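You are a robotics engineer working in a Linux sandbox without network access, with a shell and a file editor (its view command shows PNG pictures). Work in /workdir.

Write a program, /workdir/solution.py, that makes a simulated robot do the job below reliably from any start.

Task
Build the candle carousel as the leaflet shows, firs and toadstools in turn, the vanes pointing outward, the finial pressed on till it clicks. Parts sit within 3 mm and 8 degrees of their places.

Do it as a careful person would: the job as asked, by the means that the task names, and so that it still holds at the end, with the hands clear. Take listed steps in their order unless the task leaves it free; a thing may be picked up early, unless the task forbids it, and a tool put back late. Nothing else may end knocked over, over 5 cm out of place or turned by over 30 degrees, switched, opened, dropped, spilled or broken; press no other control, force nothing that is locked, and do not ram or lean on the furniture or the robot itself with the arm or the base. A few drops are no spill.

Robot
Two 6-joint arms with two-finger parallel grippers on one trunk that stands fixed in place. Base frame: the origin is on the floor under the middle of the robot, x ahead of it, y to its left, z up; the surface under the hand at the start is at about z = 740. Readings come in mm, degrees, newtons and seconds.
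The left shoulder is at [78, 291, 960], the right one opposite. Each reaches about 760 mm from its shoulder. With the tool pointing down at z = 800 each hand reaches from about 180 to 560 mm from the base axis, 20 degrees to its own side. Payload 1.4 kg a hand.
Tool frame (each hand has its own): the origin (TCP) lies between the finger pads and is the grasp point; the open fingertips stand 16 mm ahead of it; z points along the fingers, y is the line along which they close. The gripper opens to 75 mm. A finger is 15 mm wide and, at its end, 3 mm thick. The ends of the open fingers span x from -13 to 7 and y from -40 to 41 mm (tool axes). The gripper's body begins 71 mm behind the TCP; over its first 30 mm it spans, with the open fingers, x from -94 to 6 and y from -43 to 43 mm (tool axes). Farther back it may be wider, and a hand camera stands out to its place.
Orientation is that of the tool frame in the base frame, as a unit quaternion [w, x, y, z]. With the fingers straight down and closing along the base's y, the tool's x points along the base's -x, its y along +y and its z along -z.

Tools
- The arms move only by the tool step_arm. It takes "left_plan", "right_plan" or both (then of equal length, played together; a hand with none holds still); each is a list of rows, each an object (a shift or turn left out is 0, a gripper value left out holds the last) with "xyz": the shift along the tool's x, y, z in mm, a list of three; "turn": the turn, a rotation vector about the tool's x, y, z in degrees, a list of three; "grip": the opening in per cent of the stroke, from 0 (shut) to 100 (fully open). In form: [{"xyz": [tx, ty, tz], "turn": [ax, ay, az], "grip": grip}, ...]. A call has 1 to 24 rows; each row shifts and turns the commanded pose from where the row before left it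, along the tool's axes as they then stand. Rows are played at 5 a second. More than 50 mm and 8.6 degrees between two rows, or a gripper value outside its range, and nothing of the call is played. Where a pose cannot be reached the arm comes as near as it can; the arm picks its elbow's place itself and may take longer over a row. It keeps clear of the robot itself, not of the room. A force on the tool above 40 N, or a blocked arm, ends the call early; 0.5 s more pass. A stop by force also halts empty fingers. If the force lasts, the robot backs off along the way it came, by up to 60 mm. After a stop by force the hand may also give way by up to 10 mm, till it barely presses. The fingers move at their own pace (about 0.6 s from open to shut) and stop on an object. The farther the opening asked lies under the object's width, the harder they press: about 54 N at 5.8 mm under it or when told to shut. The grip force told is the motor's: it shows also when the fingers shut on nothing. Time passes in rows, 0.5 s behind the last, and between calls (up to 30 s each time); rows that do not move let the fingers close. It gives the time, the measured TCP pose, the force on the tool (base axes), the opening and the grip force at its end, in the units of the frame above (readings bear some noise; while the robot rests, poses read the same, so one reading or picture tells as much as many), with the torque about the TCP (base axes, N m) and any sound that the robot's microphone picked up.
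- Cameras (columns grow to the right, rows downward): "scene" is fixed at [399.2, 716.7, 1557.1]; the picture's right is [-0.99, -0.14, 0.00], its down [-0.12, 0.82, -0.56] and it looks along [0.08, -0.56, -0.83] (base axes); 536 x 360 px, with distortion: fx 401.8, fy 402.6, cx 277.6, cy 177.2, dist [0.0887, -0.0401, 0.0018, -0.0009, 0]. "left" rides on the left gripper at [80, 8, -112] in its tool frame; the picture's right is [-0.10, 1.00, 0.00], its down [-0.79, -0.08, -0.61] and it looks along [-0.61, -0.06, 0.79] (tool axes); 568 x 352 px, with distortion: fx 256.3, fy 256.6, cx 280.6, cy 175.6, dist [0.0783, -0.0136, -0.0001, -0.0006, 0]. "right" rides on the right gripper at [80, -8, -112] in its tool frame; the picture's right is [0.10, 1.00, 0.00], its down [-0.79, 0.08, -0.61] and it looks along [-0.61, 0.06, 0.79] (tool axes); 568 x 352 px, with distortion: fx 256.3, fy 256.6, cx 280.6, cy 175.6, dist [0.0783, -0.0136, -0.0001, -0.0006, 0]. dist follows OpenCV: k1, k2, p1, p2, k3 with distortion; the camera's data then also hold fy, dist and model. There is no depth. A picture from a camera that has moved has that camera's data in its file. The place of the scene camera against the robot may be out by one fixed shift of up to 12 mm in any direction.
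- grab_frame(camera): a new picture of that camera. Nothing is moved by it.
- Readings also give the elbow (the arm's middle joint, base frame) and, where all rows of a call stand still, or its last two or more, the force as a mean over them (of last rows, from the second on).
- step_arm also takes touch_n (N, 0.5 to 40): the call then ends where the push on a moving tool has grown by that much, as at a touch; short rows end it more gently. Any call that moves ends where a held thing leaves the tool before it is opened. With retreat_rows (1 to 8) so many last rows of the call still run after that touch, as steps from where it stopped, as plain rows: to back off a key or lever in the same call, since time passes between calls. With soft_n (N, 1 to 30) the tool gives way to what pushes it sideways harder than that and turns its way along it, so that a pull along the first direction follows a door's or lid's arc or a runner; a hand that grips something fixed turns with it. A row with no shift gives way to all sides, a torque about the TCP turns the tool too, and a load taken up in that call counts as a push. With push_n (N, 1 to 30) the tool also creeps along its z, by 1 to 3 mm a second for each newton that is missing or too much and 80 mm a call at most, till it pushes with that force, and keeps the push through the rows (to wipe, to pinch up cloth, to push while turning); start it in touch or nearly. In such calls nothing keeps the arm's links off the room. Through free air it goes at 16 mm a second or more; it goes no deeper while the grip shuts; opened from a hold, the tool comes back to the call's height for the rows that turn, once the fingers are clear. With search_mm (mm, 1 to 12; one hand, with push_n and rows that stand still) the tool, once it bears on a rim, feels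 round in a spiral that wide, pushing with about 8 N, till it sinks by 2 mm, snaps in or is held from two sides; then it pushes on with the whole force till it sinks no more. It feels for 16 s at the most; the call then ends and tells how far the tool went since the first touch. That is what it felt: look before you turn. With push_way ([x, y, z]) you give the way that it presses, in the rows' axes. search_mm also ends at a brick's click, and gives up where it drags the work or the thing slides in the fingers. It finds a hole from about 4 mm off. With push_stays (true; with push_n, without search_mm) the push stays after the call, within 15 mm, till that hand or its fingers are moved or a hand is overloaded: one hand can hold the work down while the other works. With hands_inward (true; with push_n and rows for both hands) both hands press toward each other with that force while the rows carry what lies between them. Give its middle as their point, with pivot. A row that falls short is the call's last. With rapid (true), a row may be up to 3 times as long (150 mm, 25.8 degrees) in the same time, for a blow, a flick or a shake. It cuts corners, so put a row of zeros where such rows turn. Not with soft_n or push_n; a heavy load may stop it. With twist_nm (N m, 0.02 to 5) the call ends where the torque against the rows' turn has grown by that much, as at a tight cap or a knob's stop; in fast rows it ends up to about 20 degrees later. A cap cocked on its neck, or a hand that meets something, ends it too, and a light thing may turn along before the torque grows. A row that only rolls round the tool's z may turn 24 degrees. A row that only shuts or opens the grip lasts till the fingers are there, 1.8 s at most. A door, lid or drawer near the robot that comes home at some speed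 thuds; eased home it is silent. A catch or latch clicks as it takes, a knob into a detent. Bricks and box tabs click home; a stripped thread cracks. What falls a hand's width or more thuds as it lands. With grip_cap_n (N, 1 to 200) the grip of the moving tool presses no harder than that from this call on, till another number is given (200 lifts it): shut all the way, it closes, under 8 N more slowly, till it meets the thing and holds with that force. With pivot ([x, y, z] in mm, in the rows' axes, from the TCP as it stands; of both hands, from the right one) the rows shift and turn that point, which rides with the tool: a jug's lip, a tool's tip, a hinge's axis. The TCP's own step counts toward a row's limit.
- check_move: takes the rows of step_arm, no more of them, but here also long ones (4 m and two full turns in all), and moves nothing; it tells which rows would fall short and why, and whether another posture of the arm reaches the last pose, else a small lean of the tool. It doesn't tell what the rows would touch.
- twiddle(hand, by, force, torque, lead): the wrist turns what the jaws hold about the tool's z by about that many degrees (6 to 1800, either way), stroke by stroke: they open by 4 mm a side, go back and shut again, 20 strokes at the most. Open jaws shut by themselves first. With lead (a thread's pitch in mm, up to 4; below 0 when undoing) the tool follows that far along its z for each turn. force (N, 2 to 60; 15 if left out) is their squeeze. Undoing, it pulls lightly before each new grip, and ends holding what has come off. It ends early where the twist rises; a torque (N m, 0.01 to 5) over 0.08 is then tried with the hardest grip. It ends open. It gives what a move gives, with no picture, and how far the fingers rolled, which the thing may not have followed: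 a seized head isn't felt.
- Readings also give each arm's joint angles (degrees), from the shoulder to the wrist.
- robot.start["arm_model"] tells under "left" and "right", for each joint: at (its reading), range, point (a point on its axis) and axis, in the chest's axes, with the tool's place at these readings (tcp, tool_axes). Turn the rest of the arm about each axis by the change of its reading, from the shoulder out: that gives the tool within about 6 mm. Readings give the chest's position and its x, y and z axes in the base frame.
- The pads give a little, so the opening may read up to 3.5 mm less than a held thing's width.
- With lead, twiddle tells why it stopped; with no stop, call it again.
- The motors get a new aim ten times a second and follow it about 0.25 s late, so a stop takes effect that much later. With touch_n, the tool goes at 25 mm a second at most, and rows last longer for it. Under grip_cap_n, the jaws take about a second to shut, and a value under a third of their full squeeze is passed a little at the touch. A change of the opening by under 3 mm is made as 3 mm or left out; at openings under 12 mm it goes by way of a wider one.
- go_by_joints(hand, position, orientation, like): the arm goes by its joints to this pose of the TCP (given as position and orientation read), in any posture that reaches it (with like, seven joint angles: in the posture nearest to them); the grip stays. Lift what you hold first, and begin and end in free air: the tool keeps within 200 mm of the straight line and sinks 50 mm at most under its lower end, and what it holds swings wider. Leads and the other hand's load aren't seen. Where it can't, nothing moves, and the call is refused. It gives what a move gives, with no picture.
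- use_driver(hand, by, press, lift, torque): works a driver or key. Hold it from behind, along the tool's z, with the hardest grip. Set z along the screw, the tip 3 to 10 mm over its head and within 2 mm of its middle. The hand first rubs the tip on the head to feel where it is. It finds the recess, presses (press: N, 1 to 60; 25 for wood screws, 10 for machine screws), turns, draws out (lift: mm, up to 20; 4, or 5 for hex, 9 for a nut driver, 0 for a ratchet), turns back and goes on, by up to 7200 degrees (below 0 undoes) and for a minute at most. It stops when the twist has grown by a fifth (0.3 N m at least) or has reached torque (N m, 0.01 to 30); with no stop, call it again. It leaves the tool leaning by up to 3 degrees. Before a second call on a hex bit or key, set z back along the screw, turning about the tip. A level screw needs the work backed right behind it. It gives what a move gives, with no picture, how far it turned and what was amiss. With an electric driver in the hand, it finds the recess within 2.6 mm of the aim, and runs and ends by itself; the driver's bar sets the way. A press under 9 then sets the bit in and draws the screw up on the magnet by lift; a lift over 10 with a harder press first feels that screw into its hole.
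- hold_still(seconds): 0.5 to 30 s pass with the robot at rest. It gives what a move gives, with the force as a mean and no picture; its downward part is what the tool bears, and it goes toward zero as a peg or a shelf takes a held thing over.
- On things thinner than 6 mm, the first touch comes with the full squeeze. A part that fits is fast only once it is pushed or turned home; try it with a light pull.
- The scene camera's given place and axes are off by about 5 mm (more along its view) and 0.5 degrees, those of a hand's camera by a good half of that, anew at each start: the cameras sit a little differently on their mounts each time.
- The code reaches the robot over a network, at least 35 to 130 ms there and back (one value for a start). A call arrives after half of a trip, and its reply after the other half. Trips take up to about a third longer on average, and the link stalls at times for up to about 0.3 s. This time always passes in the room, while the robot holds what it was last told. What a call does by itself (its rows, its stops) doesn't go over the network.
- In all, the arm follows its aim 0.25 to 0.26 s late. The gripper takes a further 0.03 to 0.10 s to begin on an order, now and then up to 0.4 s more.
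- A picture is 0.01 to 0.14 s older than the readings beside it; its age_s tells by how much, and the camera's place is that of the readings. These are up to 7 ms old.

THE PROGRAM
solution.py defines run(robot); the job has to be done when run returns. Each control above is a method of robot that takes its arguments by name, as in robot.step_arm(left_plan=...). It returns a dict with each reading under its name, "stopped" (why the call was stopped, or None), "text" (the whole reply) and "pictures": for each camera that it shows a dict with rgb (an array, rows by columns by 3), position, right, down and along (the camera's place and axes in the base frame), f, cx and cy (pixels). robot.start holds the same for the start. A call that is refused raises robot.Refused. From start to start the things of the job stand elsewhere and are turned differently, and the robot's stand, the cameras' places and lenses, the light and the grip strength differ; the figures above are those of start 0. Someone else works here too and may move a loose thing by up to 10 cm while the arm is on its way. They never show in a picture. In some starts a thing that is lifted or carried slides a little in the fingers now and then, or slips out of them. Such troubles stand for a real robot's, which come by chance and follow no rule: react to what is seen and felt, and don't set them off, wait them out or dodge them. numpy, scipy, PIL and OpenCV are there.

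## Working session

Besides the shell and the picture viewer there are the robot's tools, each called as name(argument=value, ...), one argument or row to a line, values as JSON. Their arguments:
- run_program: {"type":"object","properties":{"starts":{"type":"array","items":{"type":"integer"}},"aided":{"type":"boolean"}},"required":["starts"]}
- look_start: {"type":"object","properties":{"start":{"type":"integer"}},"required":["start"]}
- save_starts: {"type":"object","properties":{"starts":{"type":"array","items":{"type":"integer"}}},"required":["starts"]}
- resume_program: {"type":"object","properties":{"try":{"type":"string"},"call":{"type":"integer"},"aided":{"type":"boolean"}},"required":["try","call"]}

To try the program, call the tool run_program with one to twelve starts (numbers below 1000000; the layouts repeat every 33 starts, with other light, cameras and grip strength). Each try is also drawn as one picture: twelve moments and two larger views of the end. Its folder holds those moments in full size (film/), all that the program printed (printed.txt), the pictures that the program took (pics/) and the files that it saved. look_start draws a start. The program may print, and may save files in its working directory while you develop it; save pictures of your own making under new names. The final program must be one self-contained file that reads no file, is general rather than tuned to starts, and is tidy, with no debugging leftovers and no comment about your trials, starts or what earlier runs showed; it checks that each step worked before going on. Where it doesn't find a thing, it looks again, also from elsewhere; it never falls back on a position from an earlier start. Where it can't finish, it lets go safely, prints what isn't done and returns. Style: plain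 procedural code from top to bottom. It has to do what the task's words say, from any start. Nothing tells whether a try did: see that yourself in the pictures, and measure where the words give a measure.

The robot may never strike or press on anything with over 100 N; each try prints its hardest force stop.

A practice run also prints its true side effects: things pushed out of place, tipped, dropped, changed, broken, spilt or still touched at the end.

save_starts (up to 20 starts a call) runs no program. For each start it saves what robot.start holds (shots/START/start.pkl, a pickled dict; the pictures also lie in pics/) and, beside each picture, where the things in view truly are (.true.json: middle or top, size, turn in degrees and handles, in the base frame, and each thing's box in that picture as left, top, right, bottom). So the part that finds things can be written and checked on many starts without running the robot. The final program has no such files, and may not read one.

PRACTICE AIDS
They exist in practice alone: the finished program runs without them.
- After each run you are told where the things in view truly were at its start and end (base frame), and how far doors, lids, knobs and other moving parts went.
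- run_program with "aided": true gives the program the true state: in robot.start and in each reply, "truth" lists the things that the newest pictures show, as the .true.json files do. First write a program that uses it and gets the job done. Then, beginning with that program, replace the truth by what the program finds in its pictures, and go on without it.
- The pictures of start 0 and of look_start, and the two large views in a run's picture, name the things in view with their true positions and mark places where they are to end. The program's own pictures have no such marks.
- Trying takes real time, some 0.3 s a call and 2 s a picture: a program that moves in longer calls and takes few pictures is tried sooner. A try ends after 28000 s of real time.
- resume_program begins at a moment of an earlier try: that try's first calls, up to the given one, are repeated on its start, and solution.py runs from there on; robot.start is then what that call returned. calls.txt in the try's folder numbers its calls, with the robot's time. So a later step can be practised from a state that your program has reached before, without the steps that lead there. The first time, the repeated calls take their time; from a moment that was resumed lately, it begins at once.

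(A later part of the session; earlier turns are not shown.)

```bash
cd /workdir; cat src/a_base.py src/b_models.py
```

```text
"""Builds the candle carousel with two arms and their hand cameras.

All poses are 4 x 4 matrices in the kit's frame: its origin is on the mat under the middle of the carousel's base,
x points away from the robot and z up. Lengths are in mm and angles in degrees.
"""
import cv2
import numpy as np
from scipy.spatial import ConvexHull, cKDTree
from scipy.spatial.transform import Rotation

X, Y, UP = np.eye(3)
RANDOM = np.random.default_rng(0)


class Bag:
    """A plain record of named values."""

    def __init__(self, **values):
        vars(self).update(values)


class Setback(Exception):
    """A step that didn't work. The job goes on from the state that it left."""


# ---------------------------------------------------------------- poses

def norm(v):
    return np.linalg.norm(v, axis=-1)


def unit(v):
    v = np.asarray(v, float)
    return v / np.maximum(norm(v), 1e-12)[..., None]


def angle(a, b):
    return np.degrees(np.arccos(np.clip((unit(a) * unit(b)).sum(-1), -1, 1)))


def frame(shift=(0, 0, 0), R=np.eye(3)):
    T = np.zeros(np.broadcast_shapes(np.shape(shift)[:-1], np.shape(R)[:-2]) + (4, 4))
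    T[..., :3, :3], T[..., :3, 3], T[..., 3, 3] = R, shift, 1
    return T


def turn(vector):
    """The pure rotation about a rotation vector."""
    vector = np.array(vector, float)
    R = Rotation.from_rotvec(vector.reshape(-1, 3), degrees=True).as_matrix()
    return frame(R=R.reshape(vector.shape + (3,)))


def tilt(a, b):
    """The least rotation that takes one direction to another."""
    return turn(unit(np.cross(a, b)) * angle(a, b)[..., None])


def spin(degrees, axis=UP):
    return turn(np.multiply.outer(degrees, axis))


def turn_vector(T):
    return Rotation.from_matrix(T[..., :3, :3].reshape(-1, 3, 3)).as_rotvec(degrees=True).reshape(T.shape[:-2] + (3,))


def inv(T):
    R = np.swapaxes(T[..., :3, :3], -1, -2)
    return frame(-(R @ T[..., :3, 3:])[..., 0], R)


def apply(T, points):
    points = np.asarray(points, float)
    if points.ndim == 1:
        return T[..., :3, :3] @ points + T[..., :3, 3]
    return points @ np.swapaxes(T[..., :3, :3], -1, -2) + T[..., None, :3, 3]


def nudged(T, step, pivot=(0, 0, 0)):
    """The pose shifted and turned by a six-vector in the outer axes, about one of its own points."""
    centre = apply(T, pivot)
    return frame(centre + step[..., :3]) @ turn(step[..., 3:]) @ frame(-centre) @ T


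def offset(T, goal, pivot=(0, 0, 0)):
    """The six-vector that nudges a pose onto a goal."""
    return np.concatenate([apply(goal, pivot) - apply(T, pivot), turn_vector(goal @ inv(T))], -1)


def grid(*values):
    """All combinations of the values, one array for each."""
    return [a.ravel() for a in np.meshgrid(*values, indexing='ij')]


# ---------------------------------------------------------------- shapes
# A shape has convex solids, for hiding and collisions, and samples of its edges, for matching with pictures.
# An edge sample is a row: point, tangent, the normals of the faces to its left and right, their materials,
# whether it shows from the front too, and its length.

WOOD, MAT, RED, GREEN, WHITE, GOLD, DARK, ANY, PALE, BRIGHT = range(10)


def ring(radius, count, z=0, phase=0):
    a = np.radians(phase) + np.arange(count) * 2 * np.pi / count
    return np.c_[radius * np.cos(a), radius * np.sin(a), np.full(count, float(z))]


def rectangle(length, width):
    return np.array([(-length, -width), (length, -width), (length, width), (-length, width)]) / 2


def pieces_along(length, step):
    return max(1, int(round(length / step)))


def edge(a, b, normals, materials, shows, step):
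    count = pieces_along(norm(b - a), step)
    rest = np.r_[unit(b - a), np.ravel(normals), materials, shows, norm(b - a) / count]
    return np.c_[a + np.outer((np.arange(count) + 0.5) / count, b - a), np.tile(rest, (count, 1))]


def piece(edges=(), solids=()):
    return Bag(edges=np.concatenate([np.zeros((0, 16)), *edges]), solids=list(solids))


def lathe(profile, materials, step=1.5):
    """A turned body. The profile runs upward as (radius, height); materials has one entry for each band."""
    profile = np.array([(0, profile[0][1]), *profile, (0, profile[-1][1])], float)
    materials = np.broadcast_to(materials, len(profile) - 1)
    along = unit(np.diff(profile, axis=0))
    edges, solids = [], []

    def normals(band, count, phase=0):
        return ring(along[band, 1], count, -along[band, 0], phase)

    for k, ((r0, z0), (r1, z1)) in enumerate(zip(profile, profile[1:])):
        if k and r0:
            count = max(16, pieces_along(2 * np.pi * r0, step))
            shows = along[k] @ along[k - 1] < 0.75 or materials[k] != materials[k - 1]
            rest = np.tile([materials[k], materials[k - 1], shows, 2 * np.pi * r0 / count], (count, 1))
            edges.append(np.c_[ring(r0, count, z0), ring(1, count, 0, 90), normals(k, count), normals(k - 1, count), rest])
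        if z1 > z0:
            length = np.hypot(r1 - r0, z1 - z0)
            count = pieces_along(length, step)
            rest = np.c_[ring(along[k, 0], 40, along[k, 1]), normals(k, 40, -4.5), normals(k, 40, 4.5),
                         np.tile([materials[k], materials[k], 0, length / count], (40, 1))]
            for share in (np.arange(count) + 0.5) / count:
                edges.append(np.c_[ring(r0 + share * (r1 - r0), 40, z0 + share * (z1 - z0)), rest])
            sides = 12 if max(r0, r1) < 20 else 24
            solids.append(np.r_[ring(r0, sides, z0), ring(r1, sides, z1)])
    return piece(edges, solids)


def prism(outline, z0, z1, top=WOOD, side=WOOD, step=2.0):
    """An upright prism over a convex outline that runs anticlockwise."""
    low, high = (np.c_[np.asarray(outline)[:, :2], np.full(len(outline), z)] for z in (z0, z1))
    out = np.cross(unit(low - np.roll(low, 1, 0)), UP)
    edges = []
    for k in range(len(low)):
        edges += [edge(high[k - 1], high[k], (UP, out[k]), (top, side), 1, step),
                  edge(low[k - 1], low[k], (out[k], -UP), (side, top), 1, step),
                  edge(low[k - 1], high[k - 1], (out[k - 1], out[k]), (side, side), out[k - 1] @ out[k] < 0.6, step)]
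    return piece(edges, [np.r_[low, high]])


def loft(sections, material, step=1.5):
    """A body through convex cross-sections that run anticlockwise as seen from the last one."""
    here = np.array(sections, float)
    ahead = np.roll(here, -1, 1)
    sides = unit(np.cross(ahead[1:] - here[:-1], here[1:] - ahead[:-1]))
    end = np.broadcast_to(unit(np.cross(here[0, 1] - here[0, 0], here[0, 2] - here[0, 1])), sides[:1].shape)
    faces = np.concatenate([-end, sides, end])
    edges = []
    for i, k in np.ndindex(here.shape[:2]):
        edges.append(edge(here[i, k], ahead[i, k], (faces[i + 1, k], faces[i, k]), (material, material), 0, step))
        if i:
            edges.append(edge(here[i - 1, k], here[i, k], (faces[i, k - 1], faces[i, k]), (material, material), 0, step))
    return piece(edges, [np.r_[a, b] for a, b in zip(here, here[1:])])


def patch(outline, z, inside, outside, facing=1):
    """A hole or a print in a level face that looks up (1) or down (-1)."""
    corners = np.c_[np.asarray(outline)[::facing, :2], np.full(len(outline), z)]
    return piece([edge(corners[k - 1], corners[k], [facing * UP] * 2, (inside, outside), 1, 1.2)
                  for k in range(len(corners))])


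def hole(diameter, z, outside=WOOD, facing=1):
    return patch(ring(diameter / 2 / np.cos(np.pi / 16), 16), z, DARK, outside, facing)


def placed(body, T):
    edges = body.edges.copy()
    edges[:, :3] = apply(T, edges[:, :3])
    edges[:, 3:12] = (edges[:, 3:12].reshape(-1, 3, 3) @ T[:3, :3].T).reshape(-1, 9)
    return Bag(edges=edges, solids=[apply(T, solid) for solid in body.solids])


def at(x, y, z=0):
    return frame((x, y, z))


def block(xs, ys, zs):
    return np.transpose(grid(xs, ys, zs)).astype(float)


def skin(solids, step=2.5):
    """Points about so far apart on the surface of solids."""
    faces = np.concatenate([solid[ConvexHull(solid).simplices] for solid in solids])
    area = norm(np.cross(faces[:, 1] - faces[:, 0], faces[:, 2] - faces[:, 0])) / 2
    faces = np.repeat(faces, np.ceil(4 * area / step ** 2).astype(int), axis=0)
    points = np.r_[np.concatenate(solids), np.einsum('nk,nkj->nj', RANDOM.dirichlet([1, 1, 1], len(faces)), faces)]
    return points[np.unique(np.round(points / step), axis=0, return_index=True)[1]]


def shape(*pieces, flat=()):
    """Joins pieces into one shape; those under flat add their edges only."""
    solids = [solid for p in pieces for solid in p.solids]
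    hulls = [np.unique(ConvexHull(solid).equations.round(4), axis=0) for solid in solids]
    most = max(map(len, hulls))
    middles = np.array([(solid.min(0) + solid.max(0)) / 2 for solid in solids])
    corners = np.concatenate(solids)
    centre = (corners.min(0) + corners.max(0)) / 2
    return Bag(edges=np.concatenate([p.edges for p in (*pieces, *flat)]), solids=solids, skin=skin(solids),
               planes=np.array([hull[np.arange(most) % len(hull)] for hull in hulls]), middles=middles,
               radii=np.array([norm(solid - middle).max() for solid, middle in zip(solids, middles)]),
               corners=corners[ConvexHull(corners).vertices], middle=centre, radius=norm(corners - centre).max())


def gap_to(body, points):
    """About how far the nearest of the points is outside a shape."""
    points = points[norm(points - body.middle) < body.radius + 10]
    return (body.planes[..., :3] @ points.T + body.planes[..., 3:]).max(1).min(initial=10)


# ---------------------------------------------------------------- the kit, its parts and the grippers

TABLE_Z = -9.0
MAT_X, MAT_Y = (-213.3, 115.6), (-399.6, 399.6)
BASE_TOP = 17.7
CUPS = ring(76.15, 4, 0, 45)
PILLAR_HOLES = [at(0, -68), at(0, 68)]
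FIGURE_RACK = [at(-63.3, y) for y in (184, 238, 292, 346)]
VANE_BLOCKS = [at(x, y) for x in (-63.3, 2.7, 68.7) for y in (-165.2, -285.2)]
CANDLE_RACK = [at(-163.3, y) for y in (-75, -25, 25, 75)]
PILLAR_RACK = [at(36.7, y, 1) for y in (297, 353)]
SPINDLE_BLOCK = at(36.7, 200)


def kit_shape():
    cup = [lathe([(10.35, BASE_TOP), (10.35, 29.7)], GOLD), hole(13.9, 29.7, GOLD)]
    vane_block = [prism(rectangle(20, 20), 0, 14), patch(rectangle(6.1, 6.1), 14, DARK, WOOD)]
    return shape(
        prism(ring(95.3 / np.cos(np.pi / 8), 8, 0, 22.5), 0, BASE_TOP, WOOD, ANY),
        lathe([(7.8, BASE_TOP), (7.8, 29.6)], GOLD), hole(5.4, 29.6, GOLD),
        *[placed(p, frame(place)) for p in cup for place in CUPS],
        *[placed(hole(7.6, BASE_TOP), T) for T in PILLAR_HOLES],
        *[placed(prism(rectangle(10, 50), 0, 5), spin(a) @ at(101, 0)) for a in (0, 90, 180, 270)],
        placed(prism(rectangle(24.2, 210), 0, 10), at(-63.3, 265)), *[placed(hole(6.1, 10), T) for T in FIGURE_RACK],
        placed(prism(rectangle(40, 40), 0, 20), SPINDLE_BLOCK), placed(hole(6.3, 20), SPINDLE_BLOCK),
        placed(prism(rectangle(28, 200), 0, 10), at(-163.3, 0)), placed(lathe([(2.5, 0), (2.5, 12)], WOOD), at(-153.3, -190)),
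        placed(prism(rectangle(26.2, 90), 0, 14), at(36.7, 325)),
        *[placed(p, T) for p in vane_block for T in VANE_BLOCKS],
        flat=[prism(block(MAT_X, MAT_Y, 0)[[0, 2, 3, 1]], TABLE_Z, 0, MAT, ANY, step=4)])


def turntable_shape():
    profile = [(1.3, 0), (2.87, 2), (2.87, 26), (48, 26), (48, 33.8), (8.8, 33.8), (6.9, 40),
               (6.9, 80.2), (4.4, 85), (2.87, 85), (2.87, 148), (1.3, 150)]
    return shape(lathe(profile, [GOLD] * 3 + [RED, RED, WHITE] + [WOOD] * 4 + [GOLD] * 3),
                 *[placed(hole(5.6, 33.8, WHITE), frame(place)) for place in ring(33, 4)])


def fir_shape():
    profile = [(2, 0), (2.66, 1), (2.66, 7.5), (5.8, 7.5), (5.8, 18.1), (12.2, 18.1), (6.9, 30.2), (10.2, 30.2),
               (5, 41.2), (7.7, 41.2), (0.4, 54.4)]
    return shape(lathe(profile, [ANY] * 5 + [GREEN] * 7))


def toadstool_shape():
    profile = [(2, 0), (2.66, 1), (2.66, 7.4), (7, 7.4), (6.9, 27.5), (12.4, 27.5), (12.4, 30.2), (11.4, 32),
               (9.3, 36), (5.3, 38.8), (0.5, 40)]
    return shape(lathe(profile, [ANY] * 3 + [WHITE] * 2 + [RED] * 7))


def pillar_shape():
    return shape(lathe([(2.5, 0), (3.4, 1), (3.4, 13), (8.5, 13), (8.5, 24.6), (5.6, 31), (7.3, 45), (7.55, 60),
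                        (7.3, 77), (5.5, 92), (7.95, 98.2), (7.95, 107.7), (2.88, 107.7), (2.88, 118.8),
                        (2.2, 119.8)], WOOD))


def candle_shape():
    return shape(lathe([(5.9, 0), (6.9, 1.5), (6.9, 56), (1.1, 64)], RED))


def beam_shape():
    half = np.array([(78, -9), (81, -6), (81, 6), (78, 9)])
    holes = [placed(hole(diameter, z, RED, facing), at(x, 0))
             for x, diameter in ((-68, 6.25), (0, 7.2), (68, 6.25)) for z, facing in ((9, 1), (0, -1))]
    return shape(prism(np.r_[half, -half], 0, 9, RED, RED), *holes)


def hub_shape():
    profile = [(7, 0), (7, 12), (37, 12), (37, 24), (7, 24), (5, 40), (2.6, 40), (2.6, 47), (1.9, 48)]
    socket = patch(rectangle(6.16, 6.16), 24, DARK, WOOD)
    return shape(lathe(profile, [WOOD, WOOD, RED, RED] + [WOOD] * 6),
                 *[placed(socket, spin(a) @ at(28, 0)) for a in range(0, 360, 60)])


BLADE = at(0, 0, 20.15) @ spin(25.2, X)


def vane_shape():
    half = np.array([(5.8, -4.4), (24.1, -11.1), (66, -18), (73.1, -11)])
    blade = prism(np.r_[half, [(75, 0)], half[::-1] * (1, -1)], -0.95, 0.95, WOOD, ANY)
    star = ring(8, 10, 0, 90) * np.tile([1, 0.47], 5)[:, None] + 56 * X
    peg = loft([np.c_[rectangle(side, side), [z] * 4] for side, z in ((3.9, 2), (5.9, 3.3), (5.9, 13.4))], WOOD, 1)
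    prints = [patch(star, 0.95 * facing, RED, WOOD, facing) for facing in (1, -1)]
    return shape(peg, prism(rectangle(11.5, 11.5), 13.4, 27, step=1), *[placed(p, BLADE) for p in (blade, *prints)])


BALL = 10.7


def finial_shape():
    a = np.radians(np.arange(-76, 85, 10))
    return shape(lathe(np.c_[11 * np.cos(a), BALL + 11 * np.sin(a)], GOLD), hole(5.2, 0, GOLD, -1))


def finger_shape(side):
    """One finger in the tool's frame with the gripper shut."""
    sections = [[(far, side * inner, z), (7.8, side * inner, z), (7.8, side * outer, z),
                 (far, side * (inner + 2.5), z)][::side]
                for z, far, inner, outer in ((-55.5, -78.8, 1.9, 24.3), (-36, -51.3, 2.7, 16.5),
                                             (-12.9, -29.4, 0.7, 6.8), (13.6, -4.6, -0.45, 2.15))]
    return shape(loft(sections, DARK), piece(solids=[block((-97, 8), (0, side * 28), (-72, -55))]))


def palm_shape():
    """The gripper's body, the wrist and the camera on its stalk, in the tool's frame."""
    wrist = np.r_[ring(36, 8, -200), ring(36, 8, -100)] - 44 * X
    return shape(piece(solids=[block((-97, 8), (-52, 52), (-101, -65)), wrist, block((-20, 80), (-16, 16), (-136, -116)),
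                               block((72, 104), (-24, 24), (-138, -106))]))


KIT = kit_shape()
SHAPES = dict(turntable=turntable_shape(), fir=fir_shape(), toadstool=toadstool_shape(), pillar=pillar_shape(),
              candle=candle_shape(), beam=beam_shape(), hub=hub_shape(), vane=vane_shape(), finial=finial_shape())
COUNTS = dict(turntable=1, fir=2, toadstool=2, pillar=2, candle=4, beam=1, hub=1, vane=6, finial=1)
FINGERS = {side: finger_shape(side) for side in (-1, 1)}
PALM = palm_shape()
STAND = shape(piece(solids=[block((-90, 163), (-420, 420), (800, 858))]))
```

```bash
cd /workdir; cat src/c_vision.py src/d_arm.py
```

```text
# ---------------------------------------------------------------- matching shapes with pictures
# A node is a pose relative to its parent (or to the kit), with or without a shape.

def node(T, parent=None, shape=None, **more):
    return Bag(T=np.array(T, float), parent=parent, shape=shape, **more)


def world(n):
    return n.T if n.parent is None else world(n.parent) @ n.T


def set_world(n, T):
    n.T = T if n.parent is None else inv(world(n.parent)) @ T


def lineage(n):
    return [] if n is None else [id(n)] + lineage(n.parent)


def project(view, points):
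    """Pixels of points that are given in the camera's frame."""
    xy = np.clip(points[..., :2] / np.maximum(points[..., 2:], 1), -1.6, 1.6)
    x, y = xy[..., 0], xy[..., 1]
    k1, k2, p1, p2 = view.distortion[:4]
    r = np.minimum(x * x + y * y, 2.6)
    gain = 1 + k1 * r + k2 * r * r
    return np.stack([x * gain + 2 * p1 * x * y + p2 * (r + 2 * x * x),
                     y * gain + p1 * (r + 2 * y * y) + 2 * p2 * x * y], -1) * view.focal + view.centre


def pixels(view, points):
    return project(view, apply(inv(world(view.camera)), points))


def in_picture(view, uv, margin=4):
    return ((uv > margin) & (uv < view.size - 1 - margin)).all(-1)


def rays(view, uv):
    matrix = np.r_[np.c_[np.diag(view.focal), view.centre], [UP]]
    xy = cv2.undistortPoints(np.array(uv, float).reshape(-1, 1, 2), matrix, view.distortion)[:, 0]
    return unit(np.c_[xy, np.ones(len(xy))]) @ world(view.camera)[:3, :3].T


def eye(view):
    return world(view.camera)[:3, 3]


def sample(image, uv):
    return cv2.remap(image, uv.astype(np.float32), None, cv2.INTER_LINEAR, borderMode=cv2.BORDER_REPLICATE)


def hidden(origin, points, body, grow):
    """Which of the points a body, grown by so much, hides from the origin."""
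    back = inv(world(body))
    origin = apply(back, origin)
    ways = apply(back, points) - origin
    lengths, ways = norm(ways), unit(ways)
    middles, radii = body.shape.middles - origin, body.shape.radii + grow
    along = ways @ middles.T
    ray, solid = np.nonzero(((middles ** 2).sum(1) - along ** 2 < radii ** 2) & (along - radii < lengths[:, None]))
    planes = body.shape.planes[solid]
    slope = np.einsum('nfj,nj->nf', planes[..., :3], ways[ray])
    meet = (grow - planes[..., :3] @ origin - planes[..., 3]) / np.where(abs(slope) < 1e-9, 1e-9, slope)
    enter, leave = np.where(slope < 0, meet, 0).max(1), np.where(slope < 0, 1e9, meet).min(1)
    result = np.zeros(len(points), bool)
    result[ray[(enter > 0) & (enter < leave) & (enter < lengths[ray] - 0.2 - 4 * max(grow, 0))]] = True
    return result


def in_sight(origin, points, bodies, own=None):
    seen = np.ones(len(points), bool)
    ways = unit(points - origin)
    for body in bodies:
        middle = apply(world(body), body.shape.middle) - origin
        near = seen & (middle @ middle - (ways @ middle) ** 2 < (body.shape.radius + 3) ** 2)
        if near.any():
            seen[near] = ~hidden(origin, points[near], body, -0.15 if body is own else getattr(body, 'doubt', 0.3))
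    return seen


def contour(view, body, scene, spacing=2.0):
    """The visible edge samples of a body in a view, about so many pixels apart."""
    edges = body.shape.edges
    to_camera = inv(world(view.camera)) @ world(body)
    to_eye = unit(inv(to_camera)[:3, 3] - edges[:, :3])
    left, right = (to_eye * edges[:, 6:9]).sum(1), (to_eye * edges[:, 9:12]).sum(1)
    index = np.nonzero(((left > 0) != (right > 0)) | ((edges[:, 14] > 0) & (left > 0.12) & (right > 0.12)))[0]
    points = apply(to_camera, edges[index, :3])
    uv = project(view, points)
    tangent = 5 * (project(view, points + 0.2 * edges[index, 3:6] @ to_camera[:3, :3].T) - uv)
    usable = (points[:, 2] > 15) & in_picture(view, uv)
    run = np.cumsum(np.minimum(norm(tangent) * edges[index, 15] * usable, spacing)) / spacing
    usable &= np.diff(np.floor(np.r_[0, run + 1e-6])) > 0
    usable[usable] = in_sight(eye(view), apply(world(body), edges[index[usable], :3]), [*view.blockers, *scene], body)
    index, tangent = index[usable], unit(tangent[usable])
    return Bag(view=view, body=body, index=index, points=edges[index, :3], uv=uv[usable],
               normal=np.c_[-tangent[:, 1], tangent[:, 0]],
               left=np.where(left[index] > 0, edges[index, 12], ANY).astype(int),
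               right=np.where(right[index] > 0, edges[index, 13], ANY).astype(int))


def nearby_edges(line, reach):
    """The likeliest picture edges across each sample of a contour: offsets in pixels, and scores from 0 to 1."""
    view, normal = line.view, line.normal[:, None]
    steps = np.arange(-reach - 2, reach + 2.01, 0.5)
    across = line.uv[:, None] + normal * steps[:, None]
    colours = sum(sample(view.image, across + k * normal[..., ::-1] * (1, -1)) for k in (-1, 0, 1)) / 3
    change = colours[:, 5:-3] - colours[:, 3:-5]
    grey = change.mean(2)
    slope = np.sqrt(grey ** 2 + 3 * ((change - grey[..., None]) ** 2).sum(2))
    before, here, after = slope[:, :-2], slope[:, 1:-1], slope[:, 2:]
    contrast = here / (0.06 * colours[:, 5:-5].mean(2) + 3)
    scores = np.where((here >= before) & (here > after), contrast ** 2 / (1 + contrast ** 2), 0)
    if view.likeness is not None:
        for material, side in ((line.left, -1), (line.right, 1)):
            u, v = np.clip(np.round(across[:, 5:-5] + side * 1.8 * normal).astype(int), 0, view.size - 1).T
            scores = scores * (0.3 + 0.7 / 255 * view.likeness[material, v, u].T)
    offsets = steps[5:-5] + 0.25 * (before - after) / np.minimum(before - 2 * here + after, -1e-6)
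    best = np.argsort(-scores, axis=1)[:, :4]
    return np.take_along_axis(offsets, best, 1), np.take_along_axis(scores, best, 1)


def spread(shift, tilt, T=np.eye(4)):
    """The covariance of a pose that is known within so many mm and degrees along the axes of T."""
    axes = np.kron(np.eye(2), T[:3, :3])
    return axes @ np.diag(np.r_[shift * np.ones(3), tilt * np.ones(3)] ** 2) @ axes.T


def loose(n, covariance, pivot=(0, 0, 0)):
    """Lets a fit move a node from where it is now."""
    return Bag(node=n, weight=np.linalg.inv(covariance), pivot=pivot, prior=n.T.copy())


def fit(pairs, unknowns, scene, widths=(4, 2, 1.2), noise=1.5):
    """Moves the loose nodes until the edges of the (view, body) pairs lie on those of the pictures.

    The widths say how many pixels off the edges may be in each round. Returns the contours, each with how well
    its samples match, and the weight matrix of the result.
    """
    slots = {id(u.node): slice(6 * k, 6 * k + 6) for k, u in enumerate(unknowns)}
    size = 6 * len(unknowns)
    for width in widths:
        lines = [contour(view, body, scene, 2 if width < 2.5 else 3) for view, body in pairs]
        lines = [line for line in lines if len(line.uv) > 2]
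        for line in lines:
            line.offsets, line.scores = nearby_edges(line, int(np.ceil(2 * width + 1)))
        for sigma in width * np.array([1, 1, 0.8, 0.65]):
            weight, pull = np.zeros((size, size)), np.zeros(size)
            pivots = {id(u.node): apply(world(u.node), u.pivot) for u in unknowns}
            for u in unknowns:
                slot = slots[id(u.node)]
                weight[slot, slot] = u.weight
                pull[slot] = u.weight @ offset(world(u.node), world(node(u.prior, u.node.parent)), u.pivot)
            for line in lines:
                camera, places = world(line.view.camera), apply(world(line.body), line.points)
                seen = apply(inv(camera), places)
                misses = line.offsets - ((project(line.view, seen) - line.uv) * line.normal).sum(1)[:, None]
                odds = line.scores * np.exp(-0.5 * (misses / sigma) ** 2)
                line.match = odds.max(1)
                odds /= odds.sum(1, keepdims=True) + 0.15
                line.trust = odds.sum(1) / (noise * max(1, 0.7 * sigma)) ** 2
                line.miss = (odds * misses).sum(1) / (odds.sum(1) + 1e-9)
                gain = line.normal * line.view.focal / seen[:, 2:]
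                line.way = np.c_[gain, -(gain * seen[:, :2]).sum(1) / seen[:, 2]] @ camera[:3, :3].T
                line.slopes = np.zeros((len(places), size))
                moving = lineage(line.body)
                for key in (set(moving) ^ set(lineage(line.view.camera))) & set(slots):
                    slope = np.c_[line.way, np.radians(np.cross(places - pivots[key], line.way))]
                    line.slopes[:, slots[key]] = slope if key in moving else -slope
                weight += line.slopes.T * line.trust @ line.slopes
                pull += line.slopes.T * line.trust @ line.miss
            step = np.linalg.solve(weight, pull) if size else pull
            for u in sorted(unknowns, key=lambda u: -len(lineage(u.node))):
                set_world(u.node, nudged(world(u.node), step[slots[id(u.node)]], u.pivot))
    return lines, weight


def agreement(lines, body=None):
    """How well the contours (of one body) match their pictures, from 0 to 1, and how many samples say so."""
    match = np.concatenate([[]] + [line.match for line in lines if body is None or line.body is body])
    return match.sum() / max(len(match), 1), len(match)


# ---------------------------------------------------------------- the arms
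# Joints are counted from the pose with the upper arm upright and the rest pointing straight ahead.

JOINT_LIMITS = np.array([(-115, 115), (-75, 110), (-60, 79), (-83, 83), (-72, 72), (-112, 112)])
UPPER_ARM, FOREARM, WRIST_LINK = 264.0, np.array([245.0, 0, 60]), 74.0
FLANGE = at(166.3, 0, -44) @ spin(90, Y)


def links(q):
    """The frames of the shoulder, the elbow, the forearm's end, the wrist and the tool on the arm's foot."""
    shoulder = spin(q[..., 0]) @ at(20, 0) @ spin(q[..., 1], Y)
    elbow = shoulder @ at(0, 0, UPPER_ARM) @ spin(q[..., 2], Y)
    end = elbow @ frame(FOREARM) @ spin(q[..., 3], Y)
    wrist = end @ at(WRIST_LINK, 0) @ spin(q[..., 4])
    return shoulder, elbow, end, wrist, wrist @ spin(q[..., 5], X) @ FLANGE


def solve_joints(tool):
    """The joint angles for poses of the tool on the arm's foot; NaN where the arm is too short."""
    wrist = tool @ inv(FLANGE)
    x, y, z = np.moveaxis(wrist[..., :3, 3], -1, 0)
    heading = np.arctan2(y, x)
    R = spin(-np.degrees(heading)) @ wrist
    slope = np.arctan2(-R[..., 2, 0], R[..., 0, 0])
    out, up = np.hypot(x, y) - 20 - WRIST_LINK * np.cos(slope), z + WRIST_LINK * np.sin(slope)
    length = norm(FOREARM)
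    with np.errstate(invalid='ignore'):
        bend = np.arccos((out ** 2 + up ** 2 - UPPER_ARM ** 2 - length ** 2) / (2 * UPPER_ARM * length))
    lean = np.arctan2(out, up) - np.arctan2(length * np.sin(bend), UPPER_ARM + length * np.cos(bend))
    elbow = bend - np.arctan2(FOREARM[0], FOREARM[2])
    return np.degrees(np.stack([heading, lean, elbow, slope - lean - elbow, np.arcsin(np.clip(R[..., 1, 0], -1, 1)),
                                np.arctan2(-R[..., 1, 2], R[..., 1, 1])], -1))


def joint_room(q):
    """How many degrees the tightest joint has left; below zero where the pose is out of reach."""
    return np.nan_to_num(np.minimum(q - JOINT_LIMITS[:, 0], JOINT_LIMITS[:, 1] - q).min(-1), nan=-99)


def read_pose(reply, name):
    w, x, y, z = reply[name + '_orientation']
    return frame(reply[name + '_position'], Rotation.from_quat([x, y, z, w]).as_matrix())


def new_hand(start, name, side):
    """All that is known about one arm.

    q and aim are its read and its commanded joints; origin is its foot in the kit's frame; errors are the offsets
    of its joints and of that origin, learned from the sightings of the kit; fix is what the last sighting left over.
    """
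    picture = start['pictures'][name]
    axes = Rotation.from_matrix(np.transpose([picture['right'], picture['down'], picture['along']])).as_matrix()
    foot = frame(np.add(start['chest position'], (60, 300 * side, 0)))
    q = solve_joints(inv(foot) @ read_pose(start, name))
    return Bag(name=name, side=side, foot=foot, q=q, aim=q.copy(), gap=start[name + '_finger_gap'], held=None,
               mount=inv(read_pose(start, name)) @ frame(picture['position'], axes), origin=at(-480, -70, -749) @ foot,
               errors=np.zeros(12), doubt=np.diag(ERROR_SPREAD ** 2), sightings=[], fix=np.eye(4),
               shunned=[], greys=[np.array([-0.015, 0.035, -0.02])])


# ---------------------------------------------------------------- where the hands truly are

ERROR_SPREAD = np.array([3, 3, 3, 3, 3, 3, 60, 60, 15, 0.4, 0.4, 5])
UNEXPLAINED = np.diag([1.0] * 3 + [0.22] * 3) ** 2


def modelled_pose(hand, q, errors):
    return nudged(hand.origin, errors[..., 6:]) @ links(q + errors[..., :6])[-1]


def tool_pose(hand, q=None):
    return modelled_pose(hand, hand.q if q is None else q, hand.errors) @ hand.fix


def joints_for(hand, tool):
    return solve_joints(inv(nudged(hand.origin, hand.errors[6:])) @ tool @ inv(hand.fix)) - hand.errors[:6]


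def error_slopes(hand, q):
    """The modelled poses for rows of joints, and how they change with each of the arm's errors."""
    poses = modelled_pose(hand, q[:, None], hand.errors + 0.01 * np.eye(13, 12, -1))
    return poses[:, 0], np.swapaxes(offset(poses[:, :1], poses[:, 1:]), 1, 2) / 0.01


def learn_errors(hand, tool, weight):
    """Adds a sighting of the tool's true pose and fits the arm's errors to all sightings."""
    hand.sightings.append((hand.q, tool, weight @ np.linalg.inv(np.eye(6) + UNEXPLAINED @ weight)))
    q, tools, weights = map(np.array, zip(*hand.sightings))
    for _ in range(3):
        poses, slopes = error_slopes(hand, q)
        misses = offset(poses, tools)
        trust = weights / (1 + np.einsum('ni,nij,nj->n', misses, weights, misses) / 200)[:, None, None]
        hand.doubt = np.linalg.inv(np.einsum('nia,nij,njb->ab', slopes, trust, slopes) + np.diag(ERROR_SPREAD ** -2.0))
        hand.errors = hand.errors + hand.doubt @ (np.einsum('nia,nij,nj->a', slopes, trust, misses)
                                                  - hand.errors / ERROR_SPREAD ** 2)
    hand.fix = inv(modelled_pose(hand, hand.q, hand.errors)) @ tool


def other(job, hand):
    return next(h for h in job.hands if h is not hand)


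def gripper_nodes(hand, tool, doubt):
    fingers = [node(at(0, side * hand.gap / 2), tool, FINGERS[side], doubt=doubt) for side in (-1, 1)]
    return [*fingers, node(np.eye(4), tool, PALM, doubt=doubt)]
```

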